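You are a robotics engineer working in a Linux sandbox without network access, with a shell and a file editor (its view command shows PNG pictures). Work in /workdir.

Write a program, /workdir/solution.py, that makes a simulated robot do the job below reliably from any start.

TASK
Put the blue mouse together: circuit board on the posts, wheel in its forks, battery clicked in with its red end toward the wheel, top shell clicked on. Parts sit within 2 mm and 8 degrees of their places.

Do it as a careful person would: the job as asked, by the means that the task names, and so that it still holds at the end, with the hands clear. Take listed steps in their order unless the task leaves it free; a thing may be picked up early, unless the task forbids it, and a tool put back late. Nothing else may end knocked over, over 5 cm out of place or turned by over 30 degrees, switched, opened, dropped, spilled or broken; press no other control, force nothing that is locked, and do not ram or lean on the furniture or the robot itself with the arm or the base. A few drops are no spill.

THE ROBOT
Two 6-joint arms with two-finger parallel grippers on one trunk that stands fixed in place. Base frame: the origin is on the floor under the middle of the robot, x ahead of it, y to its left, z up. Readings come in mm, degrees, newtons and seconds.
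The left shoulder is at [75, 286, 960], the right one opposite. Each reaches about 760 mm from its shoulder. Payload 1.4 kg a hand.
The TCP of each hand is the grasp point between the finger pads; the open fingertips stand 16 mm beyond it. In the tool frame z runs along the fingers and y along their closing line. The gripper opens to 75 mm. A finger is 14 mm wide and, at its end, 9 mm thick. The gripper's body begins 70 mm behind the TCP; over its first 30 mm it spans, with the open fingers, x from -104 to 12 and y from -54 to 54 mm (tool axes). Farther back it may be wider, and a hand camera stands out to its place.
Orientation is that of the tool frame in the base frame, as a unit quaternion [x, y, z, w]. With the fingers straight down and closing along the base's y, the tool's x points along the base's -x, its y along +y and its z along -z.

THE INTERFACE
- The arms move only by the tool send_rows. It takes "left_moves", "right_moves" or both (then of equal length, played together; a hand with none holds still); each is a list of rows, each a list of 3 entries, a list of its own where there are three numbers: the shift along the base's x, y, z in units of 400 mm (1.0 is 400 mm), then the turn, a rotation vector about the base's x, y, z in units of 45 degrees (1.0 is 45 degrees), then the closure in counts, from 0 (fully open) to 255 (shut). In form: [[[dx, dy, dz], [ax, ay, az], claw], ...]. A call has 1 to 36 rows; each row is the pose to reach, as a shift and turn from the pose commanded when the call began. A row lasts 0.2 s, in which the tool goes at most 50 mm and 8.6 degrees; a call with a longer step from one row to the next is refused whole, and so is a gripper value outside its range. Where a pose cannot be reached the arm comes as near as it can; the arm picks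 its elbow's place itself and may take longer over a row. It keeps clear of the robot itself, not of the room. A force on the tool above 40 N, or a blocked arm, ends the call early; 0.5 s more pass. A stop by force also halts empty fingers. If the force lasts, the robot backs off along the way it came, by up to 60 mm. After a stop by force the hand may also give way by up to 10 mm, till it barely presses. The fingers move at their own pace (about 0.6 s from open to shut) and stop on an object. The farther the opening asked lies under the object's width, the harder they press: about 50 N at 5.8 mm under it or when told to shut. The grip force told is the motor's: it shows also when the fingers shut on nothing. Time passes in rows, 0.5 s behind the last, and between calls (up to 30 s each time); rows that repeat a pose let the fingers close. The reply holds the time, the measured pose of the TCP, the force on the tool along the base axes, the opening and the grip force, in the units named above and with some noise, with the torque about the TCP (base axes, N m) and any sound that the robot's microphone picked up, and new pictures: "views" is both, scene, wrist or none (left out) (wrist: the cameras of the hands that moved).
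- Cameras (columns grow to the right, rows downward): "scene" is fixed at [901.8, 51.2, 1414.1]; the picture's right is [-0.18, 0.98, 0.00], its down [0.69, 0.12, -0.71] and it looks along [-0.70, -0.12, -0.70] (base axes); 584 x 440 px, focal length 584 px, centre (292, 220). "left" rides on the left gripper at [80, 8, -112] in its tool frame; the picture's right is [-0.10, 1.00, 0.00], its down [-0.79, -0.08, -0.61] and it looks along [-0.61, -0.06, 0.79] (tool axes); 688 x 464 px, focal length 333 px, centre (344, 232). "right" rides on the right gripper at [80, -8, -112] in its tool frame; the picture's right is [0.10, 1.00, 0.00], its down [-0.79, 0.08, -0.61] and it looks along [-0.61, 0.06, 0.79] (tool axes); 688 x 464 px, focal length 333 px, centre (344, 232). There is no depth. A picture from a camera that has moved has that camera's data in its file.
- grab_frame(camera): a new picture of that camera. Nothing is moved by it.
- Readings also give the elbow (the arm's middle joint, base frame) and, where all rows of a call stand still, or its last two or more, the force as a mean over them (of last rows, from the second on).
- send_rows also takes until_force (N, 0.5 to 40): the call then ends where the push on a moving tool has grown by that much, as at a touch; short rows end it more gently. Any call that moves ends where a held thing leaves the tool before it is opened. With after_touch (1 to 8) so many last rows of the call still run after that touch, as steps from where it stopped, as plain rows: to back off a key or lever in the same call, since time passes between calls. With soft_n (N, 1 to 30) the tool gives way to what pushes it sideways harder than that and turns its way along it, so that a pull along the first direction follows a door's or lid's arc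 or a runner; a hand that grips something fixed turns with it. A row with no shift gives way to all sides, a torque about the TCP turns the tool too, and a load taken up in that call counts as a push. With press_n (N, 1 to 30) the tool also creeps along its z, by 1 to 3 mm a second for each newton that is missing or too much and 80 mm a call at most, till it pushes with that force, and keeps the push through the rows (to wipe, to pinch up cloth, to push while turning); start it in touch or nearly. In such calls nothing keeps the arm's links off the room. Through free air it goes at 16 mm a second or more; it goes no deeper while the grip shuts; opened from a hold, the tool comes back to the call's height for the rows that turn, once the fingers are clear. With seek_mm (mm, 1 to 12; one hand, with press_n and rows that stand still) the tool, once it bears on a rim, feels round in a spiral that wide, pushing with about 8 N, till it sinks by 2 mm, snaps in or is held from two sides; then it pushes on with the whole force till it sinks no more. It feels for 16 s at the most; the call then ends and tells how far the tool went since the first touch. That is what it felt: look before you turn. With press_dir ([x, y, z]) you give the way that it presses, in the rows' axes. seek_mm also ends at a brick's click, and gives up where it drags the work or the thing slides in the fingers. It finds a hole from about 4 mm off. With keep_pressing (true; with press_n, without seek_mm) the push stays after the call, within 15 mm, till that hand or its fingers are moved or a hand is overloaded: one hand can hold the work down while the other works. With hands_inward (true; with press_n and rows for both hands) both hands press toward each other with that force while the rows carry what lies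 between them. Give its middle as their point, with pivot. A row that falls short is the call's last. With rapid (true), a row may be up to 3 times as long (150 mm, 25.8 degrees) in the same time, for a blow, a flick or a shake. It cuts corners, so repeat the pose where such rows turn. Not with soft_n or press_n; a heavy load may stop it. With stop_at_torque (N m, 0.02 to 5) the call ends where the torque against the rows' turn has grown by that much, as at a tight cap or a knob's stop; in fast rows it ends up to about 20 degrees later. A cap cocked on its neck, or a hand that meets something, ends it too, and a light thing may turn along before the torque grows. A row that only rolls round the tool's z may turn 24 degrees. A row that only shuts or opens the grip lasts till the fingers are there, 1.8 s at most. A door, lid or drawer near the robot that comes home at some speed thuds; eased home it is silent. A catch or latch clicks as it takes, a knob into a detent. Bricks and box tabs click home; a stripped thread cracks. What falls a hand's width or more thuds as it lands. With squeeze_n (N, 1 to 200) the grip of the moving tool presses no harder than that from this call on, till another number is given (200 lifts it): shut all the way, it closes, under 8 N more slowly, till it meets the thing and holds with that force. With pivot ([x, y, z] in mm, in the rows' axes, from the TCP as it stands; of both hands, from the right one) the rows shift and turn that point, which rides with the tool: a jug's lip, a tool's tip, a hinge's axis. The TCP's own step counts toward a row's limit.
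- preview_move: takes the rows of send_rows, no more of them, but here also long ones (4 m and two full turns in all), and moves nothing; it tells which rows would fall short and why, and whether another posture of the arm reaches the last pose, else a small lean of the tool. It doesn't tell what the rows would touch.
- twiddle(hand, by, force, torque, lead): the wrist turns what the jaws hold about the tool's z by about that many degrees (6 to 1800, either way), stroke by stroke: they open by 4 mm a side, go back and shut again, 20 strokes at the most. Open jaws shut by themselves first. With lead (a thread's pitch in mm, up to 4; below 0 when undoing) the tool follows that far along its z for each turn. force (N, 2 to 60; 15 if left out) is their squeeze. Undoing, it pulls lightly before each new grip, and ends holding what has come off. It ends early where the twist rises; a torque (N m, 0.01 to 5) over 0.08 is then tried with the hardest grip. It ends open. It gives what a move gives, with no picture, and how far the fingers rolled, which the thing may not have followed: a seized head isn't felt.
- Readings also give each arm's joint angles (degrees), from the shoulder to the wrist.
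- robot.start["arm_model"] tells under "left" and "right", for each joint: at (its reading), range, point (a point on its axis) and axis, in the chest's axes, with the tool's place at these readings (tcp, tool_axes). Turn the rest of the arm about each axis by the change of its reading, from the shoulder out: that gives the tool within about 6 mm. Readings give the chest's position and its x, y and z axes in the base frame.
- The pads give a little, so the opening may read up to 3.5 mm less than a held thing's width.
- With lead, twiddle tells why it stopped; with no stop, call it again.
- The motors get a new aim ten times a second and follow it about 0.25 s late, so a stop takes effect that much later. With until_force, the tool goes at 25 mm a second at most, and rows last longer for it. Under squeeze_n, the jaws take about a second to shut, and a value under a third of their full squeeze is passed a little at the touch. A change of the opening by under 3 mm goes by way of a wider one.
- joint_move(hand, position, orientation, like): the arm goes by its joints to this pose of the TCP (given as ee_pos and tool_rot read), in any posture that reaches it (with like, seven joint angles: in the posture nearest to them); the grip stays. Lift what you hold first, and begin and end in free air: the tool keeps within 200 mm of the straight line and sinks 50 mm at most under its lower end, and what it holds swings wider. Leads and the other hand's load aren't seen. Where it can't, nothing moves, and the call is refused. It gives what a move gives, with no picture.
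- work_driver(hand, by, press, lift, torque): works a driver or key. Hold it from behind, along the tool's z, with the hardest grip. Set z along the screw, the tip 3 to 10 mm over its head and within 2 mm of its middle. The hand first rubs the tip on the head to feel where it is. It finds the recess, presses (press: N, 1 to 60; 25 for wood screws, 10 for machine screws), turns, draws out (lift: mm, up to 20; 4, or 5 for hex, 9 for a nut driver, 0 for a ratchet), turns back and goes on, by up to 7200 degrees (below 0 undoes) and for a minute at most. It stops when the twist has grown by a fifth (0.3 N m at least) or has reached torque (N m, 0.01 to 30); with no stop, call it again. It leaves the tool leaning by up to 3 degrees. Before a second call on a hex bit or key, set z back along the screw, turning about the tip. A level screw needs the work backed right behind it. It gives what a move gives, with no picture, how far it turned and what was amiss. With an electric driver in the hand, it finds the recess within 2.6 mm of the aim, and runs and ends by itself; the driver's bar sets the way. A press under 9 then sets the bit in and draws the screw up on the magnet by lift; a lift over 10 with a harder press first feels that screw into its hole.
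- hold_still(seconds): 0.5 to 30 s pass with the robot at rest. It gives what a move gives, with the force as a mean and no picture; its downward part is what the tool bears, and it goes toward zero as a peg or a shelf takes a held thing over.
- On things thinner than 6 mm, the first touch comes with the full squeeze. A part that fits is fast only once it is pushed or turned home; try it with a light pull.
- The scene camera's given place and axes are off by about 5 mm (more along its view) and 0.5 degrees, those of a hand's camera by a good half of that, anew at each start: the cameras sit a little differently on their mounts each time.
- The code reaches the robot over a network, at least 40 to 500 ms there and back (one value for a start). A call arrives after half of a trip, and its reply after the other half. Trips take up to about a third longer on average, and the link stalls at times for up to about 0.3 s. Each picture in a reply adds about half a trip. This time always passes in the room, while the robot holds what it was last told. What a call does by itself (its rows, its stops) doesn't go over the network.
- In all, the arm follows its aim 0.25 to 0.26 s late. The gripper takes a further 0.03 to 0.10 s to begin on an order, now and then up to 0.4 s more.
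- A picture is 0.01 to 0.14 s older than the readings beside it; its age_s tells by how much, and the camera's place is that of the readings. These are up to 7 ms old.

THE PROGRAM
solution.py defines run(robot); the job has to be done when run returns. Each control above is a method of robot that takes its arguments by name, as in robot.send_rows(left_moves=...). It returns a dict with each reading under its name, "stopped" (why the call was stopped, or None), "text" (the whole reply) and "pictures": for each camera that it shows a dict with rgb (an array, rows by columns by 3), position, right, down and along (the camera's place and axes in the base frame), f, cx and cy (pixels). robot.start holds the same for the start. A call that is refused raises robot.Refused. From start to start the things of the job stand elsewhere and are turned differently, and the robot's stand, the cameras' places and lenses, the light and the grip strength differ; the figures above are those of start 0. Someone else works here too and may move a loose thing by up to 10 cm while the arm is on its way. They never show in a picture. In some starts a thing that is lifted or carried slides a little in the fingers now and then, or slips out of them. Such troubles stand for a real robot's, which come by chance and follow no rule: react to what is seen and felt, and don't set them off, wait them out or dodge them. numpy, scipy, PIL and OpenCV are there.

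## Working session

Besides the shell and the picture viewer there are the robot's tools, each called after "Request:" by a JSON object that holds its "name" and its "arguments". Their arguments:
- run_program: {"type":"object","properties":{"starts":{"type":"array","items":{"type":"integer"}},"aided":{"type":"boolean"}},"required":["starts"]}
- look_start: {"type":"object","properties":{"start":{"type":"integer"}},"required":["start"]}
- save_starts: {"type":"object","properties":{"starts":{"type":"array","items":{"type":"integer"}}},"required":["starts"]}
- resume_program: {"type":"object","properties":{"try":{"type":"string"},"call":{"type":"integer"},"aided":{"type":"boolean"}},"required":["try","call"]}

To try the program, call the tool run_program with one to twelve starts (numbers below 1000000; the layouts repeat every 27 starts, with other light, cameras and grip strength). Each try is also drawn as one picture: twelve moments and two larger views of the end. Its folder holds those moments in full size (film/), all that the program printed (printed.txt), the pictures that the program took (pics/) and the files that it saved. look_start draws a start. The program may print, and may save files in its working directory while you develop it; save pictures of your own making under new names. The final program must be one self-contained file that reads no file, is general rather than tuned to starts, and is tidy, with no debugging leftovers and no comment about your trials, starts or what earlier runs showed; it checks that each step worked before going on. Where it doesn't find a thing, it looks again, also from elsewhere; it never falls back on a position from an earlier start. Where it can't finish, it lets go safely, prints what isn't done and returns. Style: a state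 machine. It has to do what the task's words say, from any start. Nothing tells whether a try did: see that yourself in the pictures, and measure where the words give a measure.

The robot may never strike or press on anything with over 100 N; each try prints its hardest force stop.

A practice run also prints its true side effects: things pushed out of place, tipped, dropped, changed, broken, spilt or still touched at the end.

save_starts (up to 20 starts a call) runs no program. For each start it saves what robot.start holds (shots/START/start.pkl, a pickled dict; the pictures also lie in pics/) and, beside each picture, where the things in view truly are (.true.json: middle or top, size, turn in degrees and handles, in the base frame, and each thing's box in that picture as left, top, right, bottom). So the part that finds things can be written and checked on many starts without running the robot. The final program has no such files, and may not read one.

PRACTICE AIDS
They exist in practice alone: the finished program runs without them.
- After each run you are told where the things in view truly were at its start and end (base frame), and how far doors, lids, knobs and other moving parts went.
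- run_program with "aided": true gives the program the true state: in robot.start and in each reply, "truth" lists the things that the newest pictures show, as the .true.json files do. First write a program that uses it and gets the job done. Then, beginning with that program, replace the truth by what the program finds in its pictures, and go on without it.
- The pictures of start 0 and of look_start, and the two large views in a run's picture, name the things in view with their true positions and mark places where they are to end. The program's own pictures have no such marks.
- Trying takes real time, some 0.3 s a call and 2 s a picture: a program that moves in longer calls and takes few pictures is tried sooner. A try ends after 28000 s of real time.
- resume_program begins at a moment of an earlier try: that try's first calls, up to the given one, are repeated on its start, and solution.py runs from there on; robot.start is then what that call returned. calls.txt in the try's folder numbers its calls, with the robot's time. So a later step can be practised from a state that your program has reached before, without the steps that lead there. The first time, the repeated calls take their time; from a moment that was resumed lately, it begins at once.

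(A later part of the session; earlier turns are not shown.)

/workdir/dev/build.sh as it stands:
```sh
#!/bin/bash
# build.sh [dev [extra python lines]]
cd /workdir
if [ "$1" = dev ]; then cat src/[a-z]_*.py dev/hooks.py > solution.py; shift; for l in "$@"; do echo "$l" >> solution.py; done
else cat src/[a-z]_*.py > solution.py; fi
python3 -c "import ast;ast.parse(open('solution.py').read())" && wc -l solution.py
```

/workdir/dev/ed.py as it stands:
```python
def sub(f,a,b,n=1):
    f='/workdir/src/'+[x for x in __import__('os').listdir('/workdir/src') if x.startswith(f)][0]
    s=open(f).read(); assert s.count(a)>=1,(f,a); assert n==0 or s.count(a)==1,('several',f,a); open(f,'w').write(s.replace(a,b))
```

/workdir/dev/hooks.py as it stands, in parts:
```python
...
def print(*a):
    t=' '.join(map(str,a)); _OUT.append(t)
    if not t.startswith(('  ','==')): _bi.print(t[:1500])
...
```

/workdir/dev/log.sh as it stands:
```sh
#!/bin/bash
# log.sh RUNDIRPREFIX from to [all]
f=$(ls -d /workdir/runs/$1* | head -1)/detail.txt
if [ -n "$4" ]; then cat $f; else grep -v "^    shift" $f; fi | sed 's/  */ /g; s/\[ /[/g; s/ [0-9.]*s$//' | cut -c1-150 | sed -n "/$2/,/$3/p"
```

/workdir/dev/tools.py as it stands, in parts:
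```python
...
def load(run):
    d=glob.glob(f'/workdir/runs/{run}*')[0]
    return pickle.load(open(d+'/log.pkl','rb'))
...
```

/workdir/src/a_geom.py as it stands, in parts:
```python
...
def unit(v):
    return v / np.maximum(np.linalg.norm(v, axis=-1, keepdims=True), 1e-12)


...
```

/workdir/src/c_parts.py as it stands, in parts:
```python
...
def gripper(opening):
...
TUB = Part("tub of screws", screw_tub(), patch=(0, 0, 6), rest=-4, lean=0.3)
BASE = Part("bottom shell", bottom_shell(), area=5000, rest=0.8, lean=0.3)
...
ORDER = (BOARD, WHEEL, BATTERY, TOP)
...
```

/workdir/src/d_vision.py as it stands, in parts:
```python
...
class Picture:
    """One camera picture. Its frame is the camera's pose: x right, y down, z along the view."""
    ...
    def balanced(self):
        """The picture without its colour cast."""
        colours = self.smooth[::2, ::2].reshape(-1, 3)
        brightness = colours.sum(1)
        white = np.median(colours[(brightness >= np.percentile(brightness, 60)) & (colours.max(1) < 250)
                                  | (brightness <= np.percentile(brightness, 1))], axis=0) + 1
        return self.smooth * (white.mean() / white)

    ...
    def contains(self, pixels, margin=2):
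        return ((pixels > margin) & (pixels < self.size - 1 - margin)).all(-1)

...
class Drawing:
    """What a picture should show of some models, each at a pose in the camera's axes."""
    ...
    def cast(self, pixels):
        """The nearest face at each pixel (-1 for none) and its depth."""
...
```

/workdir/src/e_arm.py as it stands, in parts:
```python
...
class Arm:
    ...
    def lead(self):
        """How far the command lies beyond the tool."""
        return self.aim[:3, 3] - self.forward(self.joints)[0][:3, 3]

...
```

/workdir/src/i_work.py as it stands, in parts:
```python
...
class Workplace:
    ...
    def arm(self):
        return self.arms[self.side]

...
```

View /workdir/view/b.png

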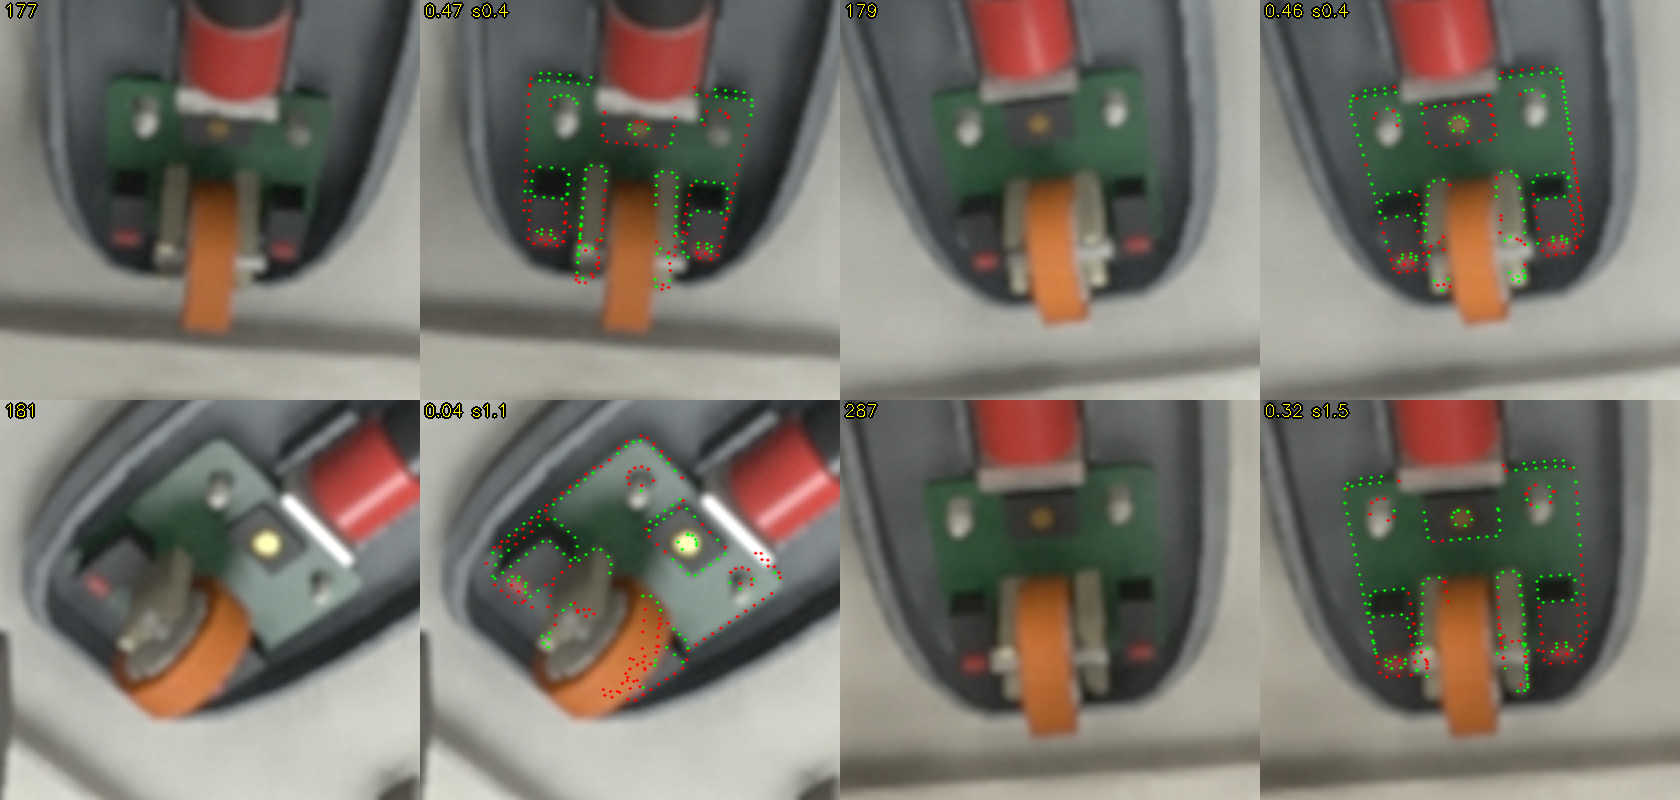

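```bash
cd /workdir/dev && cat > feat2.py <<'EOF'
from lib import *
S=pickle.load(open('set.pk','rb')); N={p.name:p for p in (TUB,BASE,*ORDER)}
R=pickle.load(open('fits.pk','rb')); out=[]; last=None; KS=(9,0.3,0.15,0.08)
for i,n,kind,fr,score,count in R:
    s=S[i]; p=N[n]
    if p is BASE or kind=='true' and score<0.03: continue
    if i!=last: pic=Picture(s['raw']); last=i
    oth=[(gripper(s['opening']),s['hand'])]+[(N[k].model,s['frames'][k]) for k in s['frames'] if k!=n]
    d=Drawing(pic,[(p.model,fr),*oth]); own=d.owners[:-1]==0
    if not own.any(): continue
    px=np.stack(np.meshgrid(*np.linspace(d.low[own].min(0),d.high[own].max(0),30).T),-1).reshape(-1,2); f=d.cast(px)[0]; sh=(d.owners[f]==0)&pic.contains(px)
    if sh.sum()<10: continue
    c,r=np.round(px[sh]).astype(int).T; col=np.array([pic.balanced[r,c],d.colours[f[sh]]]); b=col.mean(2,keepdims=True); t=(col-b)/(b+12); L=[]
    for k in KS:
        a,w=unit((t/np.sqrt((t*t).sum(2,keepdims=True)+k*k)).reshape(2,-1)); L.append(a@w)
    edge=score/np.clip(1-4*(p.model.likeness-L[0]),0.1,1)
    out.append((n,kind,edge,*L))
for n in list(N)[2:]:
    v=np.array([r[2:] for r in out if r[0]==n and r[1]=='true']); f=np.array([r[2:] for r in out if r[0]==n and r[1]!='true' and r[2]>0.28])
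    print(n,len(v),len(f))
    for j,k in enumerate(KS): print('  ',k,np.percentile(v[:,j+1],[0,3,10,50]),np.percentile(f[:,j+1],[50,75,90,100]))
EOF
python3 feat2.py
```

```text
circuit board 96 58
   9 [0.45 0.66 0.74 0.83] [0.44 0.53 0.55 0.72]
   0.3 [0.62 0.73 0.75 0.85] [0.5  0.57 0.6  0.78]
   0.15 [0.67 0.74 0.75 0.86] [0.51 0.57 0.61 0.79]
   0.08 [0.68 0.73 0.75 0.85] [0.51 0.58 0.61 0.78]
wheel 92 15
   9 [0.93 0.94 0.96 0.97] [0.77 0.93 0.94 0.95]
   0.3 [0.92 0.95 0.96 0.97] [0.81 0.94 0.96 0.96]
   0.15 [0.86 0.94 0.95 0.96] [0.82 0.94 0.96 0.97]
   0.08 [0.75 0.91 0.94 0.95] [0.82 0.92 0.96 0.97]
battery 56 13
   9 [0.9  0.9  0.9  0.95] [-0.06 -0.    0.51  0.66]
   0.3 [0.86 0.88 0.89 0.93] [-0.13 -0.01  0.33  0.65]
   0.15 [0.76 0.78 0.81 0.85] [-0.19 -0.    0.18  0.6 ]
   0.08 [0.64 0.67 0.7  0.75] [-0.23  0.01  0.07  0.51]
top shell 48 19
   9 [0.95 0.96 0.96 0.98] [0.97 0.98 0.99 0.99]
   0.3 [0.98 0.98 0.99 0.99] [0.99 0.99 1.   1.  ]
   0.15 [0.99 0.99 0.99 1.  ] [0.99 1.   1.   1.  ]
   0.08 [0.98 0.99 0.99 1.  ] [0.99 1.   1.   1.  ]
```

```bash
cd /workdir/dev && python3 - <<'EOF'
from ed import sub
sub('d','''        seen, wanted = unit(((colours - brightness) / (brightness + 12)).reshape(2, colours[0].size))
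''','''        tints = (colours - brightness) / (brightness + 12)
        seen, wanted = unit((tints / np.sqrt((tints ** 2).sum(2, keepdims=True) + 0.1)).reshape(2, tints[0].size))
''')
sub('c','likeness=0.72','likeness=0.73'); sub('c','likeness=0.9,','likeness=0.87,'); sub('c','likeness=0.95','likeness=0.97')
sub('i','''            if np.linalg.norm(self.arm.lead()) > 2:
''','''            lead = self.arm.lead()
            if lead[2] < -1.5 or np.hypot(*lead[:2]) > 3:
''')
EOF
cd .. && dev/build.sh dev
```

```text
1936 solution.py
```

Request:
{"name": "run_program", "arguments": {"starts": [29,31,53,41,49,50]}}

```text
start 29: the program ran to its end; ended at 426 s after 115 calls; force stops 0; side effects: none; picture: runs/021_start29/film.png
truly, at the start (base frame, mm): mouse circuit board middle [482.0, 229.0, 775.0], turned 62.0 degrees; orange scroll wheel middle [421.0, 195.0, 777.0], turned -45.0 degrees; mouse battery middle [496.0, 70.0, 771.0], turned -45.0 degrees; blue top shell middle [541.0, 25.0, 778.0], turned -45.0 degrees; yellow screwdriver middle [342.0, 410.0, 766.0], turned 129.0 degrees; mouse bottom shell middle [445.0, 120.0, 772.0], turned -45.0 degrees; shallow service tray middle [449.0, 117.0, 770.0], turned -45.0 degrees; smartphone middle [422.0, 431.0, 764.0], turned -55.0 degrees; screw tub middle [535.0, 297.0, 787.0], turned -45.0 degrees; green screwdriver middle [333.0, 563.0, 771.0], turned 43.0 degrees; bench drawer middle [428.0, 195.0, 661.0], slid to 0.0 (shut 0.0, open 300.0); eraser middle [424.0, 520.0, 764.0], turned -43.0 degrees; memory stick middle [574.0, 450.0, 823.0], turned -130.0 degrees; memory stick middle [604.0, 423.0, 827.0], turned 51.0 degrees; memory stick middle [586.0, 452.0, 820.0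], turned 51.0 degrees; wired mouse middle [497.0, 523.0, 779.0], turned -57.0 degrees
truly, at the end (base frame, mm): mouse circuit board middle [482.0, 229.0, 775.0], turned 62.0 degrees; orange scroll wheel middle [421.0, 195.0, 777.0], turned -45.0 degrees; mouse battery middle [496.0, 70.0, 771.0], turned -45.0 degrees; blue top shell middle [541.0, 25.0, 778.0], turned -45.0 degrees; yellow screwdriver middle [342.0, 410.0, 766.0], turned 129.0 degrees; green screwdriver middle [333.0, 563.0, 771.0], turned 43.0 degrees; smartphone middle [422.0, 431.0, 764.0], turned -55.0 degrees; 6 mm case screw middle [489.0, 318.0, 767.0], turned 114.0 degrees; 8 mm case screw middle [488.0, 299.0, 769.0], turned -135.0 degrees; 6 mm case screw middle [497.0, 308.0, 767.0], turned 163.0 degrees; 6 mm case screw middle [503.0, 293.0, 767.0], turned -123.0 degrees; 6 mm case screw middle [500.0, 277.0, 767.0], turned -145.0 degrees; 6 mm case screw middle [504.0, 303.0, 768.0], turned 48.0 degrees; 6 mm case screw middle [506.0, 287.0, 767.0], turned 129.0 degrees; 6 mm case screw middle [509.0, 305.0, 767.0], turned 2.0 degrees; 8 mm case screw middle [517.0, 286.0, 772.0], turned 153.0 degrees
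truly, parts that move: bench drawer slides from 0 (shut) to 300 (open) mm: 0 at the start, 0 to 0 on the way, 0 at the end
Setback with the circuit board: it is not seen where it lay.
Setback with the circuit board: it is not seen where it lay.
Setback with the circuit board: it is not seen where it lay.
Setback with the circuit board: it is not seen where it lay.
Setback with the circuit board: it is not seen where it lay.
Setback with the circuit board: it is not seen where it lay.
Setback with the circuit board: it is not seen where it lay.
Setback with the circuit board: it is not seen where it lay.
Setback with the circuit board: it is not seen where it lay.
Setback with the circuit board: it is not seen where it lay.
Setback with the circuit board: it is not seen where it lay.
Setback with the circuit board: it is not seen where it lay.
Setback with the circuit board: it is not seen where it lay.
Not done: circuit board, wheel, battery, top shell.
END calls 115 t=426 cpu=196

start 31: the program ran to its end; ended at 320 s after 191 calls; force stops 0; side effects: none; picture: runs/021_start31/film.png
truly, at the start (base frame, mm): mouse circuit board middle [256.0, 174.0, 775.0], turned 24.0 degrees; orange scroll wheel middle [421.0, 195.0, 777.0], turned -45.0 degrees; mouse battery middle [496.0, 70.0, 771.0], turned -45.0 degrees; blue top shell middle [534.0, 10.0, 778.0], turned 123.0 degrees; yellow screwdriver middle [342.0, 410.0, 766.0], turned 129.0 degrees; mouse bottom shell middle [445.0, 120.0, 772.0], turned -45.0 degrees; shallow service tray middle [449.0, 117.0, 770.0], turned -45.0 degrees; 8 mm case screw middle [488.0, 299.0, 769.0], turned -135.0 degrees; 6 mm case screw middle [500.0, 277.0, 767.0], turned -145.0 degrees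; 8 mm case screw middle [513.0, 259.0, 767.0], turned 60.0 degrees; 8 mm case screw middle [517.0, 264.0, 767.0], turned -108.0 degrees; 8 mm case screw middle [515.0, 275.0, 768.0], turned 166.0 degrees; 8 mm case screw middle [517.0, 286.0, 772.0], turned 153.0 degrees; 6 mm case screw middle [501.0, 318.0, 767.0], turned 51.0 degrees; 8 mm case screw middle [526.0, 281.0, 773.0], turned -108.0 degrees; 8 mm case screw middle [529.0, 285.0, 772.0], turned -133.0 degrees
truly, at the end (base frame, mm): orange scroll wheel middle [475.0, 145.0, 785.0], turned -45.0 degrees; blue top shell middle [451.0, 121.0, 786.0], turned -46.0 degrees; yellow screwdriver middle [342.0, 410.0, 766.0], turned 129.0 degrees; smartphone middle [422.0, 431.0, 764.0], turned -55.0 degrees; green screwdriver middle [333.0, 563.0, 771.0], turned 43.0 degrees; 8 mm case screw middle [488.0, 299.0, 769.0], turned -135.0 degrees; 6 mm case screw middle [501.0, 318.0, 767.0], turned 51.0 degrees; 6 mm case screw middle [500.0, 277.0, 767.0], turned -145.0 degrees; 8 mm case screw middle [517.0, 286.0, 772.0], turned 153.0 degrees; 6 mm case screw middle [516.0, 323.0, 767.0], turned -83.0 degrees; 8 mm case screw middle [515.0, 275.0, 768.0], turned 166.0 degrees; 8 mm case screw middle [517.0, 264.0, 767.0], turned -108.0 degrees; 8 mm case screw middle [513.0, 259.0, 767.0], turned 60.0 degrees; 8 mm case screw middle [526.0, 281.0, 773.0], turned -108.0 degrees; 8 mm case screw middle [529.0, 285.0, 772.0], turned -133.0 degrees; screw tub middle [535.0, 297.0, 787.0], turned -45.0 degrees
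truly, parts that move: bench drawer slides from 0 (shut) to 300 (open) mm: 0 at the start, 0 to 0 on the way, 0 at the end
Setback with the circuit board: it has stopped 5 mm above its seat.
The mouse is put together.
END calls 191 t=320 cpu=63

start 53: the program ran to its end; ended at 338 s after 189 calls; force stops 0; side effects: none; picture: runs/021_start53/film.png
truly, at the start (base frame, mm): mouse circuit board middle [366.0, 82.0, 777.0], turned 140.0 degrees; orange scroll wheel middle [456.0, 18.0, 777.0], turned -45.0 degrees; mouse battery middle [532.0, -107.0, 771.0], turned -45.0 degrees; blue top shell middle [580.0, -163.0, 778.0], turned -39.0 degrees; yellow screwdriver middle [377.0, 234.0, 766.0], turned 129.0 degrees; smartphone middle [457.0, 254.0, 764.0], turned -55.0 degrees; green screwdriver middle [368.0, 386.0, 771.0], turned 43.0 degrees; screw tub middle [570.0, 120.0, 787.0], turned -45.0 degrees; mouse bottom shell middle [481.0, -56.0, 772.0], turned -45.0 degrees; shallow service tray middle [484.0, -60.0, 770.0], turned -45.0 degrees; eraser middle [459.0, 344.0, 764.0], turned -43.0 degrees; memory stick middle [609.0, 274.0, 823.0], turned -130.0 degrees; wired mouse middle [532.0, 346.0, 779.0], turned -57.0 degrees; bench drawer middle [463.0, 18.0, 661.0], slid to 0.0 (shut 0.0, open 300.0); memory stick middle [621.0, 276.0, 820.0], turned 51.0 degrees; memory stick middle [639.0, 246.0, 827.0], turned 52.0 degrees
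truly, at the end (base frame, mm): mouse circuit board middle [451.0, -21.0, 779.0], turned -70.0 degrees; orange scroll wheel middle [456.0, -19.0, 785.0], turned -70.0 degrees; mouse battery middle [404.0, -38.0, 774.0], turned -70.0 degrees; blue top shell middle [425.0, -31.0, 786.0], turned -70.0 degrees; green screwdriver middle [368.0, 386.0, 771.0], turned 43.0 degrees; keyboard receiver middle [286.0, 477.0, 789.0], turned 138.0 degrees; monitor plug middle [348.0, 465.0, 767.0], turned 34.0 degrees; yellow screwdriver middle [377.0, 234.0, 766.0], turned 129.0 degrees; eraser middle [459.0, 344.0, 764.0], turned -43.0 degrees; smartphone middle [457.0, 254.0, 764.0], turned -55.0 degrees; keypad phone middle [482.0, 407.0, 766.0], turned -58.0 degrees; processor cooler middle [224.0, 589.0, 802.0], turned -42.0 degrees; wired mouse middle [532.0, 346.0, 779.0], turned -57.0 degrees; fitted mainboard middle [244.0, 623.0, 788.0], turned -42.0 degrees; keyboard tray middle [91.0, 374.0, 653.0], slid to 0.0 (shut 0.0, open 240.0); shallow service tray middle [426.0, -64.0, 770.0], turned -66.0 degrees
truly, parts that move: bench drawer slides from 0 (shut) to 300 (open) mm: 0 at the start, 0 to 0 on the way, 0 at the end; keyboard tray slides from 0 (shut) to 240 (open) mm: 0 at the start, 0 to 0 on the way, 0 at the end
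Setback with the top shell: the bottom shell was not where it had been.
The mouse is put together.
END calls 189 t=338 cpu=71

start 41: the program ran to its end; ended at 314 s after 186 calls; force stops 0; side effects: none; picture: runs/021_start41/film.png
truly, at the start (base frame, mm): mouse circuit board middle [345.0, 80.0, 776.0], turned 98.0 degrees; orange scroll wheel middle [456.0, 18.0, 777.0], turned -45.0 degrees; mouse battery middle [531.0, -107.0, 771.0], turned -45.0 degrees; blue top shell middle [576.0, -152.0, 778.0], turned -45.0 degrees; yellow screwdriver middle [377.0, 234.0, 766.0], turned 129.0 degrees; mouse bottom shell middle [481.0, -57.0, 772.0], turned -45.0 degrees; shallow service tray middle [484.0, -60.0, 770.0], turned -45.0 degrees; smartphone middle [457.0, 254.0, 764.0], turned -55.0 degrees; green screwdriver middle [368.0, 386.0, 771.0], turned 43.0 degrees; screw tub middle [570.0, 120.0, 787.0], turned -45.0 degrees; bench drawer middle [463.0, 18.0, 661.0], slid to 0.0 (shut 0.0, open 300.0); eraser middle [460.0, 344.0, 764.0], turned -43.0 degrees; memory stick middle [609.0, 274.0, 823.0], turned -130.0 degrees; wired mouse middle [532.0, 346.0, 779.0], turned -57.0 degrees; memory stick middle [639.0, 246.0, 827.0], turned 51.0 degrees; memory stick middle [621.0, 276.0, 820.0], turned 51.0 degrees
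truly, at the end (base frame, mm): mouse circuit board middle [502.0, -37.0, 779.0], turned -45.0 degrees; orange scroll wheel middle [506.0, -34.0, 785.0], turned -45.0 degrees; mouse battery middle [466.0, -73.0, 774.0], turned -45.0 degrees; blue top shell middle [482.0, -57.0, 786.0], turned -45.0 degrees; green screwdriver middle [368.0, 386.0, 771.0], turned 43.0 degrees; keyboard receiver middle [286.0, 477.0, 789.0], turned 138.0 degrees; yellow screwdriver middle [377.0, 234.0, 766.0], turned 129.0 degrees; monitor plug middle [349.0, 465.0, 767.0], turned 34.0 degrees; eraser middle [460.0, 344.0, 764.0], turned -43.0 degrees; smartphone middle [457.0, 254.0, 764.0], turned -55.0 degrees; keypad phone middle [482.0, 407.0, 766.0], turned -58.0 degrees; cooler fan middle [224.0, 589.0, 822.0], turned to -0.0 degrees (shut 0.0, open 360.0); processor cooler middle [224.0, 589.0, 802.0], turned -42.0 degrees; wired mouse middle [532.0, 346.0, 779.0], turned -57.0 degrees; fitted mainboard middle [244.0, 623.0, 788.0], turned -42.0 degrees; memory stick middle [503.0, 481.0, 762.0], turned -101.0 degrees
truly, parts that move: bench drawer slides from 0 (shut) to 300 (open) mm: 0 at the start, 0 to 0 on the way, 0 at the end; cooler fan turns from 0 (shut) to 360 (open) degrees: -0 at the start, -0 to -0 on the way, -0 at the end
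The mouse is put together.
END calls 186 t=314 cpu=39

start 49: the program ran to its end; ended at 341 s after 174 calls; force stops 0; side effects: none; picture: runs/021_start49/film.png
truly, at the start (base frame, mm): mouse circuit board middle [425.0, 272.0, 773.0], turned 26.0 degrees; orange scroll wheel middle [456.0, 230.0, 777.0], turned -45.0 degrees; mouse battery middle [531.0, 105.0, 771.0], turned -45.0 degrees; blue top shell middle [576.0, 60.0, 778.0], turned -45.0 degrees; yellow screwdriver middle [377.0, 446.0, 766.0], turned 129.0 degrees; 8 mm case screw middle [523.0, 334.0, 769.0], turned -135.0 degrees; mouse bottom shell middle [481.0, 156.0, 772.0], turned -45.0 degrees; 6 mm case screw middle [535.0, 312.0, 767.0], turned -145.0 degrees; smartphone middle [457.0, 466.0, 764.0], turned -55.0 degrees; shallow service tray middle [484.0, 152.0, 770.0], turned -45.0 degrees; 6 mm case screw middle [537.0, 354.0, 767.0], turned 51.0 degrees; 6 mm case screw middle [545.0, 341.0, 767.0], turned 2.0 degrees; 8 mm case screw middle [548.0, 295.0, 767.0], turned 60.0 degrees; 8 mm case screw middle [562.0, 317.0, 773.0], turned -108.0 degrees; 6 mm case screw middle [552.0, 358.0, 767.0], turned -83.0 degrees; screw tub middle [570.0, 332.0, 787.0], turned -45.0 degrees
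truly, at the end (base frame, mm): orange scroll wheel middle [504.0, 181.0, 785.0], turned -46.0 degrees; blue top shell middle [480.0, 157.0, 786.0], turned -45.0 degrees; yellow screwdriver middle [377.0, 446.0, 766.0], turned 129.0 degrees; green screwdriver middle [368.0, 598.0, 771.0], turned 43.0 degrees; smartphone middle [457.0, 466.0, 764.0], turned -55.0 degrees; 8 mm case screw middle [523.0, 334.0, 769.0], turned -135.0 degrees; mouse bottom shell middle [480.0, 157.0, 772.0], turned -46.0 degrees; shallow service tray middle [484.0, 152.0, 770.0], turned -45.0 degrees; 6 mm case screw middle [535.0, 312.0, 767.0], turned -145.0 degrees; 6 mm case screw middle [537.0, 354.0, 767.0], turned 51.0 degrees; 6 mm case screw middle [545.0, 341.0, 767.0], turned 2.0 degrees; 8 mm case screw middle [548.0, 295.0, 767.0], turned 60.0 degrees; 6 mm case screw middle [552.0, 358.0, 767.0], turned -83.0 degrees; 8 mm case screw middle [562.0, 317.0, 773.0], turned -108.0 degrees; screw tub middle [570.0, 332.0, 787.0], turned -45.0 degrees; 6 mm case screw middle [558.0, 385.0, 767.0], turned 36.0 degrees
truly, parts that move: bench drawer slides from 0 (shut) to 300 (open) mm: 0 at the start, 0 to 0 on the way, 0 at the end
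The mouse is put together.
END calls 174 t=340 cpu=53

start 50: the program ran to its end; ended at 374 s after 217 calls; force stops 0; side effects: none; picture: runs/021_start50/film.png
truly, at the start (base frame, mm): mouse circuit board middle [317.0, 84.0, 769.0], turned -166.0 degrees; orange scroll wheel middle [456.0, 18.0, 777.0], turned -45.0 degrees; mouse battery middle [531.0, -107.0, 771.0], turned -45.0 degrees; blue top shell middle [576.0, -152.0, 778.0], turned -45.0 degrees; yellow screwdriver middle [377.0, 234.0, 766.0], turned 129.0 degrees; mouse bottom shell middle [481.0, -57.0, 772.0], turned -45.0 degrees; shallow service tray middle [484.0, -60.0, 770.0], turned -45.0 degrees; smartphone middle [457.0, 254.0, 764.0], turned -55.0 degrees; green screwdriver middle [368.0, 386.0, 771.0], turned 43.0 degrees; screw tub middle [570.0, 120.0, 787.0], turned -45.0 degrees; eraser middle [460.0, 344.0, 764.0], turned -43.0 degrees; bench drawer middle [463.0, 18.0, 661.0], slid to 0.0 (shut 0.0, open 300.0); memory stick middle [609.0, 274.0, 823.0], turned -130.0 degrees; wired mouse middle [532.0, 346.0, 779.0], turned -57.0 degrees; memory stick middle [639.0, 246.0, 827.0], turned 51.0 degrees; memory stick middle [621.0, 276.0, 820.0], turned 51.0 degrees
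truly, at the end (base frame, mm): mouse circuit board middle [502.0, -38.0, 779.0], turned -45.0 degrees; orange scroll wheel middle [506.0, -34.0, 785.0], turned -45.0 degrees; mouse battery middle [466.0, -73.0, 774.0], turned -46.0 degrees; blue top shell middle [482.0, -57.0, 786.0], turned -45.0 degrees; green screwdriver middle [368.0, 386.0, 771.0], turned 43.0 degrees; keyboard receiver middle [286.0, 477.0, 789.0], turned 138.0 degrees; yellow screwdriver middle [377.0, 234.0, 766.0], turned 129.0 degrees; monitor plug middle [349.0, 465.0, 767.0], turned 34.0 degrees; eraser middle [460.0, 344.0, 764.0], turned -43.0 degrees; smartphone middle [457.0, 254.0, 764.0], turned -55.0 degrees; keypad phone middle [482.0, 407.0, 766.0], turned -58.0 degrees; cooler fan middle [224.0, 589.0, 822.0], turned to -0.0 degrees (shut 0.0, open 360.0); processor cooler middle [224.0, 589.0, 802.0], turned -42.0 degrees; wired mouse middle [532.0, 346.0, 779.0], turned -57.0 degrees; fitted mainboard middle [244.0, 623.0, 788.0], turned -42.0 degrees; memory stick middle [503.0, 481.0, 762.0], turned -101.0 degrees
truly, parts that move: bench drawer slides from 0 (shut) to 300 (open) mm: 0 at the start, 0 to 0 on the way, 0 at the end; cooler fan turns from 0 (shut) to 360 (open) degrees: -0 at the start, -0 to -0 on the way, -0 at the end
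Setback with the circuit board: it is not seen where it lay.
Setback with the circuit board: it has stopped 9 mm above its seat.
The mouse is put together.
END calls 217 t=374 cpu=49
```

```bash
cd /workdir && dev/log.sh 021_start53 '== inspect battery' '== insert top' | grep -v "look #" | cut -c1-125; grep -E "^== reach" runs/021_start29/detail.txt | cut -c1-110
```

```text
== inspect battery #134 t=229 cpu=44
 bottom shell ok *0.49 s1.1 d0.8 n1125 | 0.49 s0.6 d0.9 n1136 [486.7 -57.2 767. ]
 wheel ok *0.62 s0.6 d0.9 n83 [-0.2 -0.7 0.6 0.5 -0.2 0.7]
 circuit board ok *0.47 s0.4 d0.1 n262 | 0.46 s0.2 d0.6 n268 [0.4 -0.4 0.3 0.3 -0.4 -0. ]
== choose battery #135 t=229 cpu=47
== find top shell #135 t=229 cpu=47
 travel #136 right [550.3 -172.7 875.1] miss [-0. -1. -1.9] q [15. 48. 61. 52. 89. 1.] F [-3. -0.8 -0.4]
 recognise top shell [573.3 -178.3 778. ] 0.67 n282 [586.9 -168.1 764.8]
 top shell ok *0.66 s0.9 d3.1 n270 [149.2 -11.7 -6.5 -0.3 0.2 4.8]
 bottom shell ok *0.51 s3.1 d5.0 n922 [485. -57.8 768.4]
 tub of screws ok *0.55 s3.8 d4.9 n295 [573.7 118.5 767. ]
== plan top shell #137 t=235 cpu=50
== reach top shell #137 t=235 cpu=51 ('right', (0, 0, 3), 0, -1, -20, 0, '')
 grip #138 65.0 -> 64.9 0.1 F [-2.6 -0.8 -0.4]
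 travel #139 right [579.6 -171.2 834.7] miss [0.4 -0.2 -3.8] q [12. 63. 43. 60. 76. -36.] F [2. 0.5 0.4]
 top shell ok *0.53 s1.1 d1.6 n312 | 0.53 s0.3 d1.6 n311 [144.7 -9.7 -6.9 -0.2 0.2 5. ]
 bottom shell ok *0.58 s1.0 d0.3 n1107 [486.6 -58.6 768.5]
 top shell ok *0.47 s1.6 d1.3 n330 | 0.47 s0.3 d1.3 n329 [144.9 -9.7 -7.1 -0.2 0. 4.9]
 top shell ok 0.43 s2.9 d2.3 n345 | *0.46 s0.5 d2.3 n322 [142.7 -9.1 -7. -0.4 -0.3 5.1]
== pick top shell #150 t=258 cpu=54
 grip #151 0.0 -> 59.8 57.9 F [-0.4 -0.4 -0.8]
 top shell ok 0.42 s2.9 d1.6 n339 | *0.43 s0.4 d1.8 n349 [134.3 -15.8 12.5 -1.3 1.4 4.1]
== carry top shell #153 t=266 cpu=55
 travel #154 right [536.8 -117.4 846.6] miss [0.8 5. 13.7] q [20. 53. 61. 50. 81. -24.] F [2.5 0.7 -3.4]
 top shell ok *0.45 s1.0 d0.3 n340 | 0.45 s0.2 d0.3 n340 [76.8 -5. 39.7 -1.9 -0.5 0.6]
 bottom shell NO 0.02 s1.4 d2.8 n1228 | 0.02 s1.3 d3.5 n1196 [486.7 -58.5 768.4]
 travel #156 right [507.1 -133.2 875.9] miss [0.7 2. 0.3] q [21. 52. 52. 67. 88. -8.] F [1.1 0.2 -3.1]
 recognise bottom shell [486.8 -58.5 776.8] 0.04 n580 [495.5 -89. 743.9]
 travel #158 right [250. -310. 980.] miss [-1.4 -5. -14.1] q [-2. -8. 108. 80. 88. -1.] F [1.6 0.1 0.7]
 travel #160 right [466.8 -105. 871.5] miss [0.2 1. 0.9] q [26. 45. 67. 59. 87. -7.] F [2.4 0.9 0.3]
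 recognise bottom shell [414.7 -40.2 772.3] 0.57 n1015 [428.3 -31. 767.4]
 recognise bottom shell [439.2 -32.7 772.3] 0.57 n1018 [428.3 -30.9 767.3]
 bottom shell ok *0.57 s1.5 d1.9 n1013 [429.7 -31.4 769. ]
 bottom shell ok *0.57 s0.7 d0.3 n1017 [429.9 -31.5 769. ]
Setback with the top shell: the bottom shell was not where it had been.
== recover top shell #161 t=284 cpu=65
== carry top shell #161 t=284 cpu=65
 travel #162 right [449.9 -106.3 847.4] miss [1.4 1. 2.9] q [27. 34. 93. 35. 91. 6.] F [2.2 0.8 -0.2]
 top shell ok 0.05 s1.3 d1.5 n327 | *0.58 s1.9 d6.2 n341 [75.9 -3.3 43.7 0. 13.2 0. ]
 bottom shell ok *0.59 s0.8 d0.9 n1226 | 0.59 s0.4 d0.9 n1234 [430.2 -31.9 769. ]
 travel #164 right [420.5 -30.5 845.3] miss [1.1 -1.3 -0.2] q [42. 41. 81. 45. 108. 18.] F [-1.5 -1.4 -0.2]
== align top shell #164 t=297 cpu=68
 top shell ok *0.46 s0.7 d0.3 n339 | 0.47 s0.1 d0.5 n337 [-1. -1.6 44. 0.4 0.4 -0.5]
 bottom shell ok *0.45 s1.7 d2.1 n397 [431.5 -31.6 768.8]
 top shell ok *0.46 s0.5 d0.2 n343 | 0.46 s0.1 d0.3 n343 [0. -0.8 32.7 0.4 0.4 -0.5]
 bottom shell ok *0.40 s1.0 d0.4 n379 [431.6 -31.5 768.8]
== insert top shell #168 t=301 cpu=71
== reach circuit board  #7 t=26 cpu=27 ('left', (0, 6, 8), 1, -1, 15, 0, 'stopover')
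== reach circuit board  #14 t=55 cpu=39 ('left', (0, 6, 8), 1, -1, 15, 0, 'stopover')
== reach circuit board  #22 t=85 cpu=49 ('left', (0, 6, 8), 1, -1, 15, 4, 'stopover')
== reach circuit board  #30 t=110 cpu=58 ('left', (0, 6, 8), 1, -1, 15, 0, 'stopover')
== reach circuit board  #37 t=133 cpu=73 ('left', (0, 6, 8), 1, -1, 15, 0, 'stopover')
== reach circuit board  #44 t=163 cpu=92 ('left', (0, 6, 8), 1, -1, 15, 0, 'stopover')
== reach circuit board  #52 t=199 cpu=104 ('left', (0, 6, 8), 1, -1, 15, 0, 'stopover')
== reach circuit board  #60 t=227 cpu=114 ('left', (0, 6, 8), 1, -1, 15, 4, 'stopover')
== reach circuit board  #74 t=262 cpu=134 ('left', (0, 6, 8), 1, -1, 15, 0, 'stopover')
== reach circuit board  #81 t=296 cpu=153 ('left', (0, 6, 8), 1, -1, 15, 0, 'stopover')
== reach circuit board  #89 t=332 cpu=166 ('left', (0, 6, 8), 1, -1, 15, 0, 'stopover')
== reach circuit board  #97 t=362 cpu=175 ('left', (0, 6, 8), 1, -1, 15, 4, 'stopover')
== reach circuit board  #110 t=394 cpu=196 ('left', (0, 6, 8), 1, -1, 15, 0, 'stopover')
```

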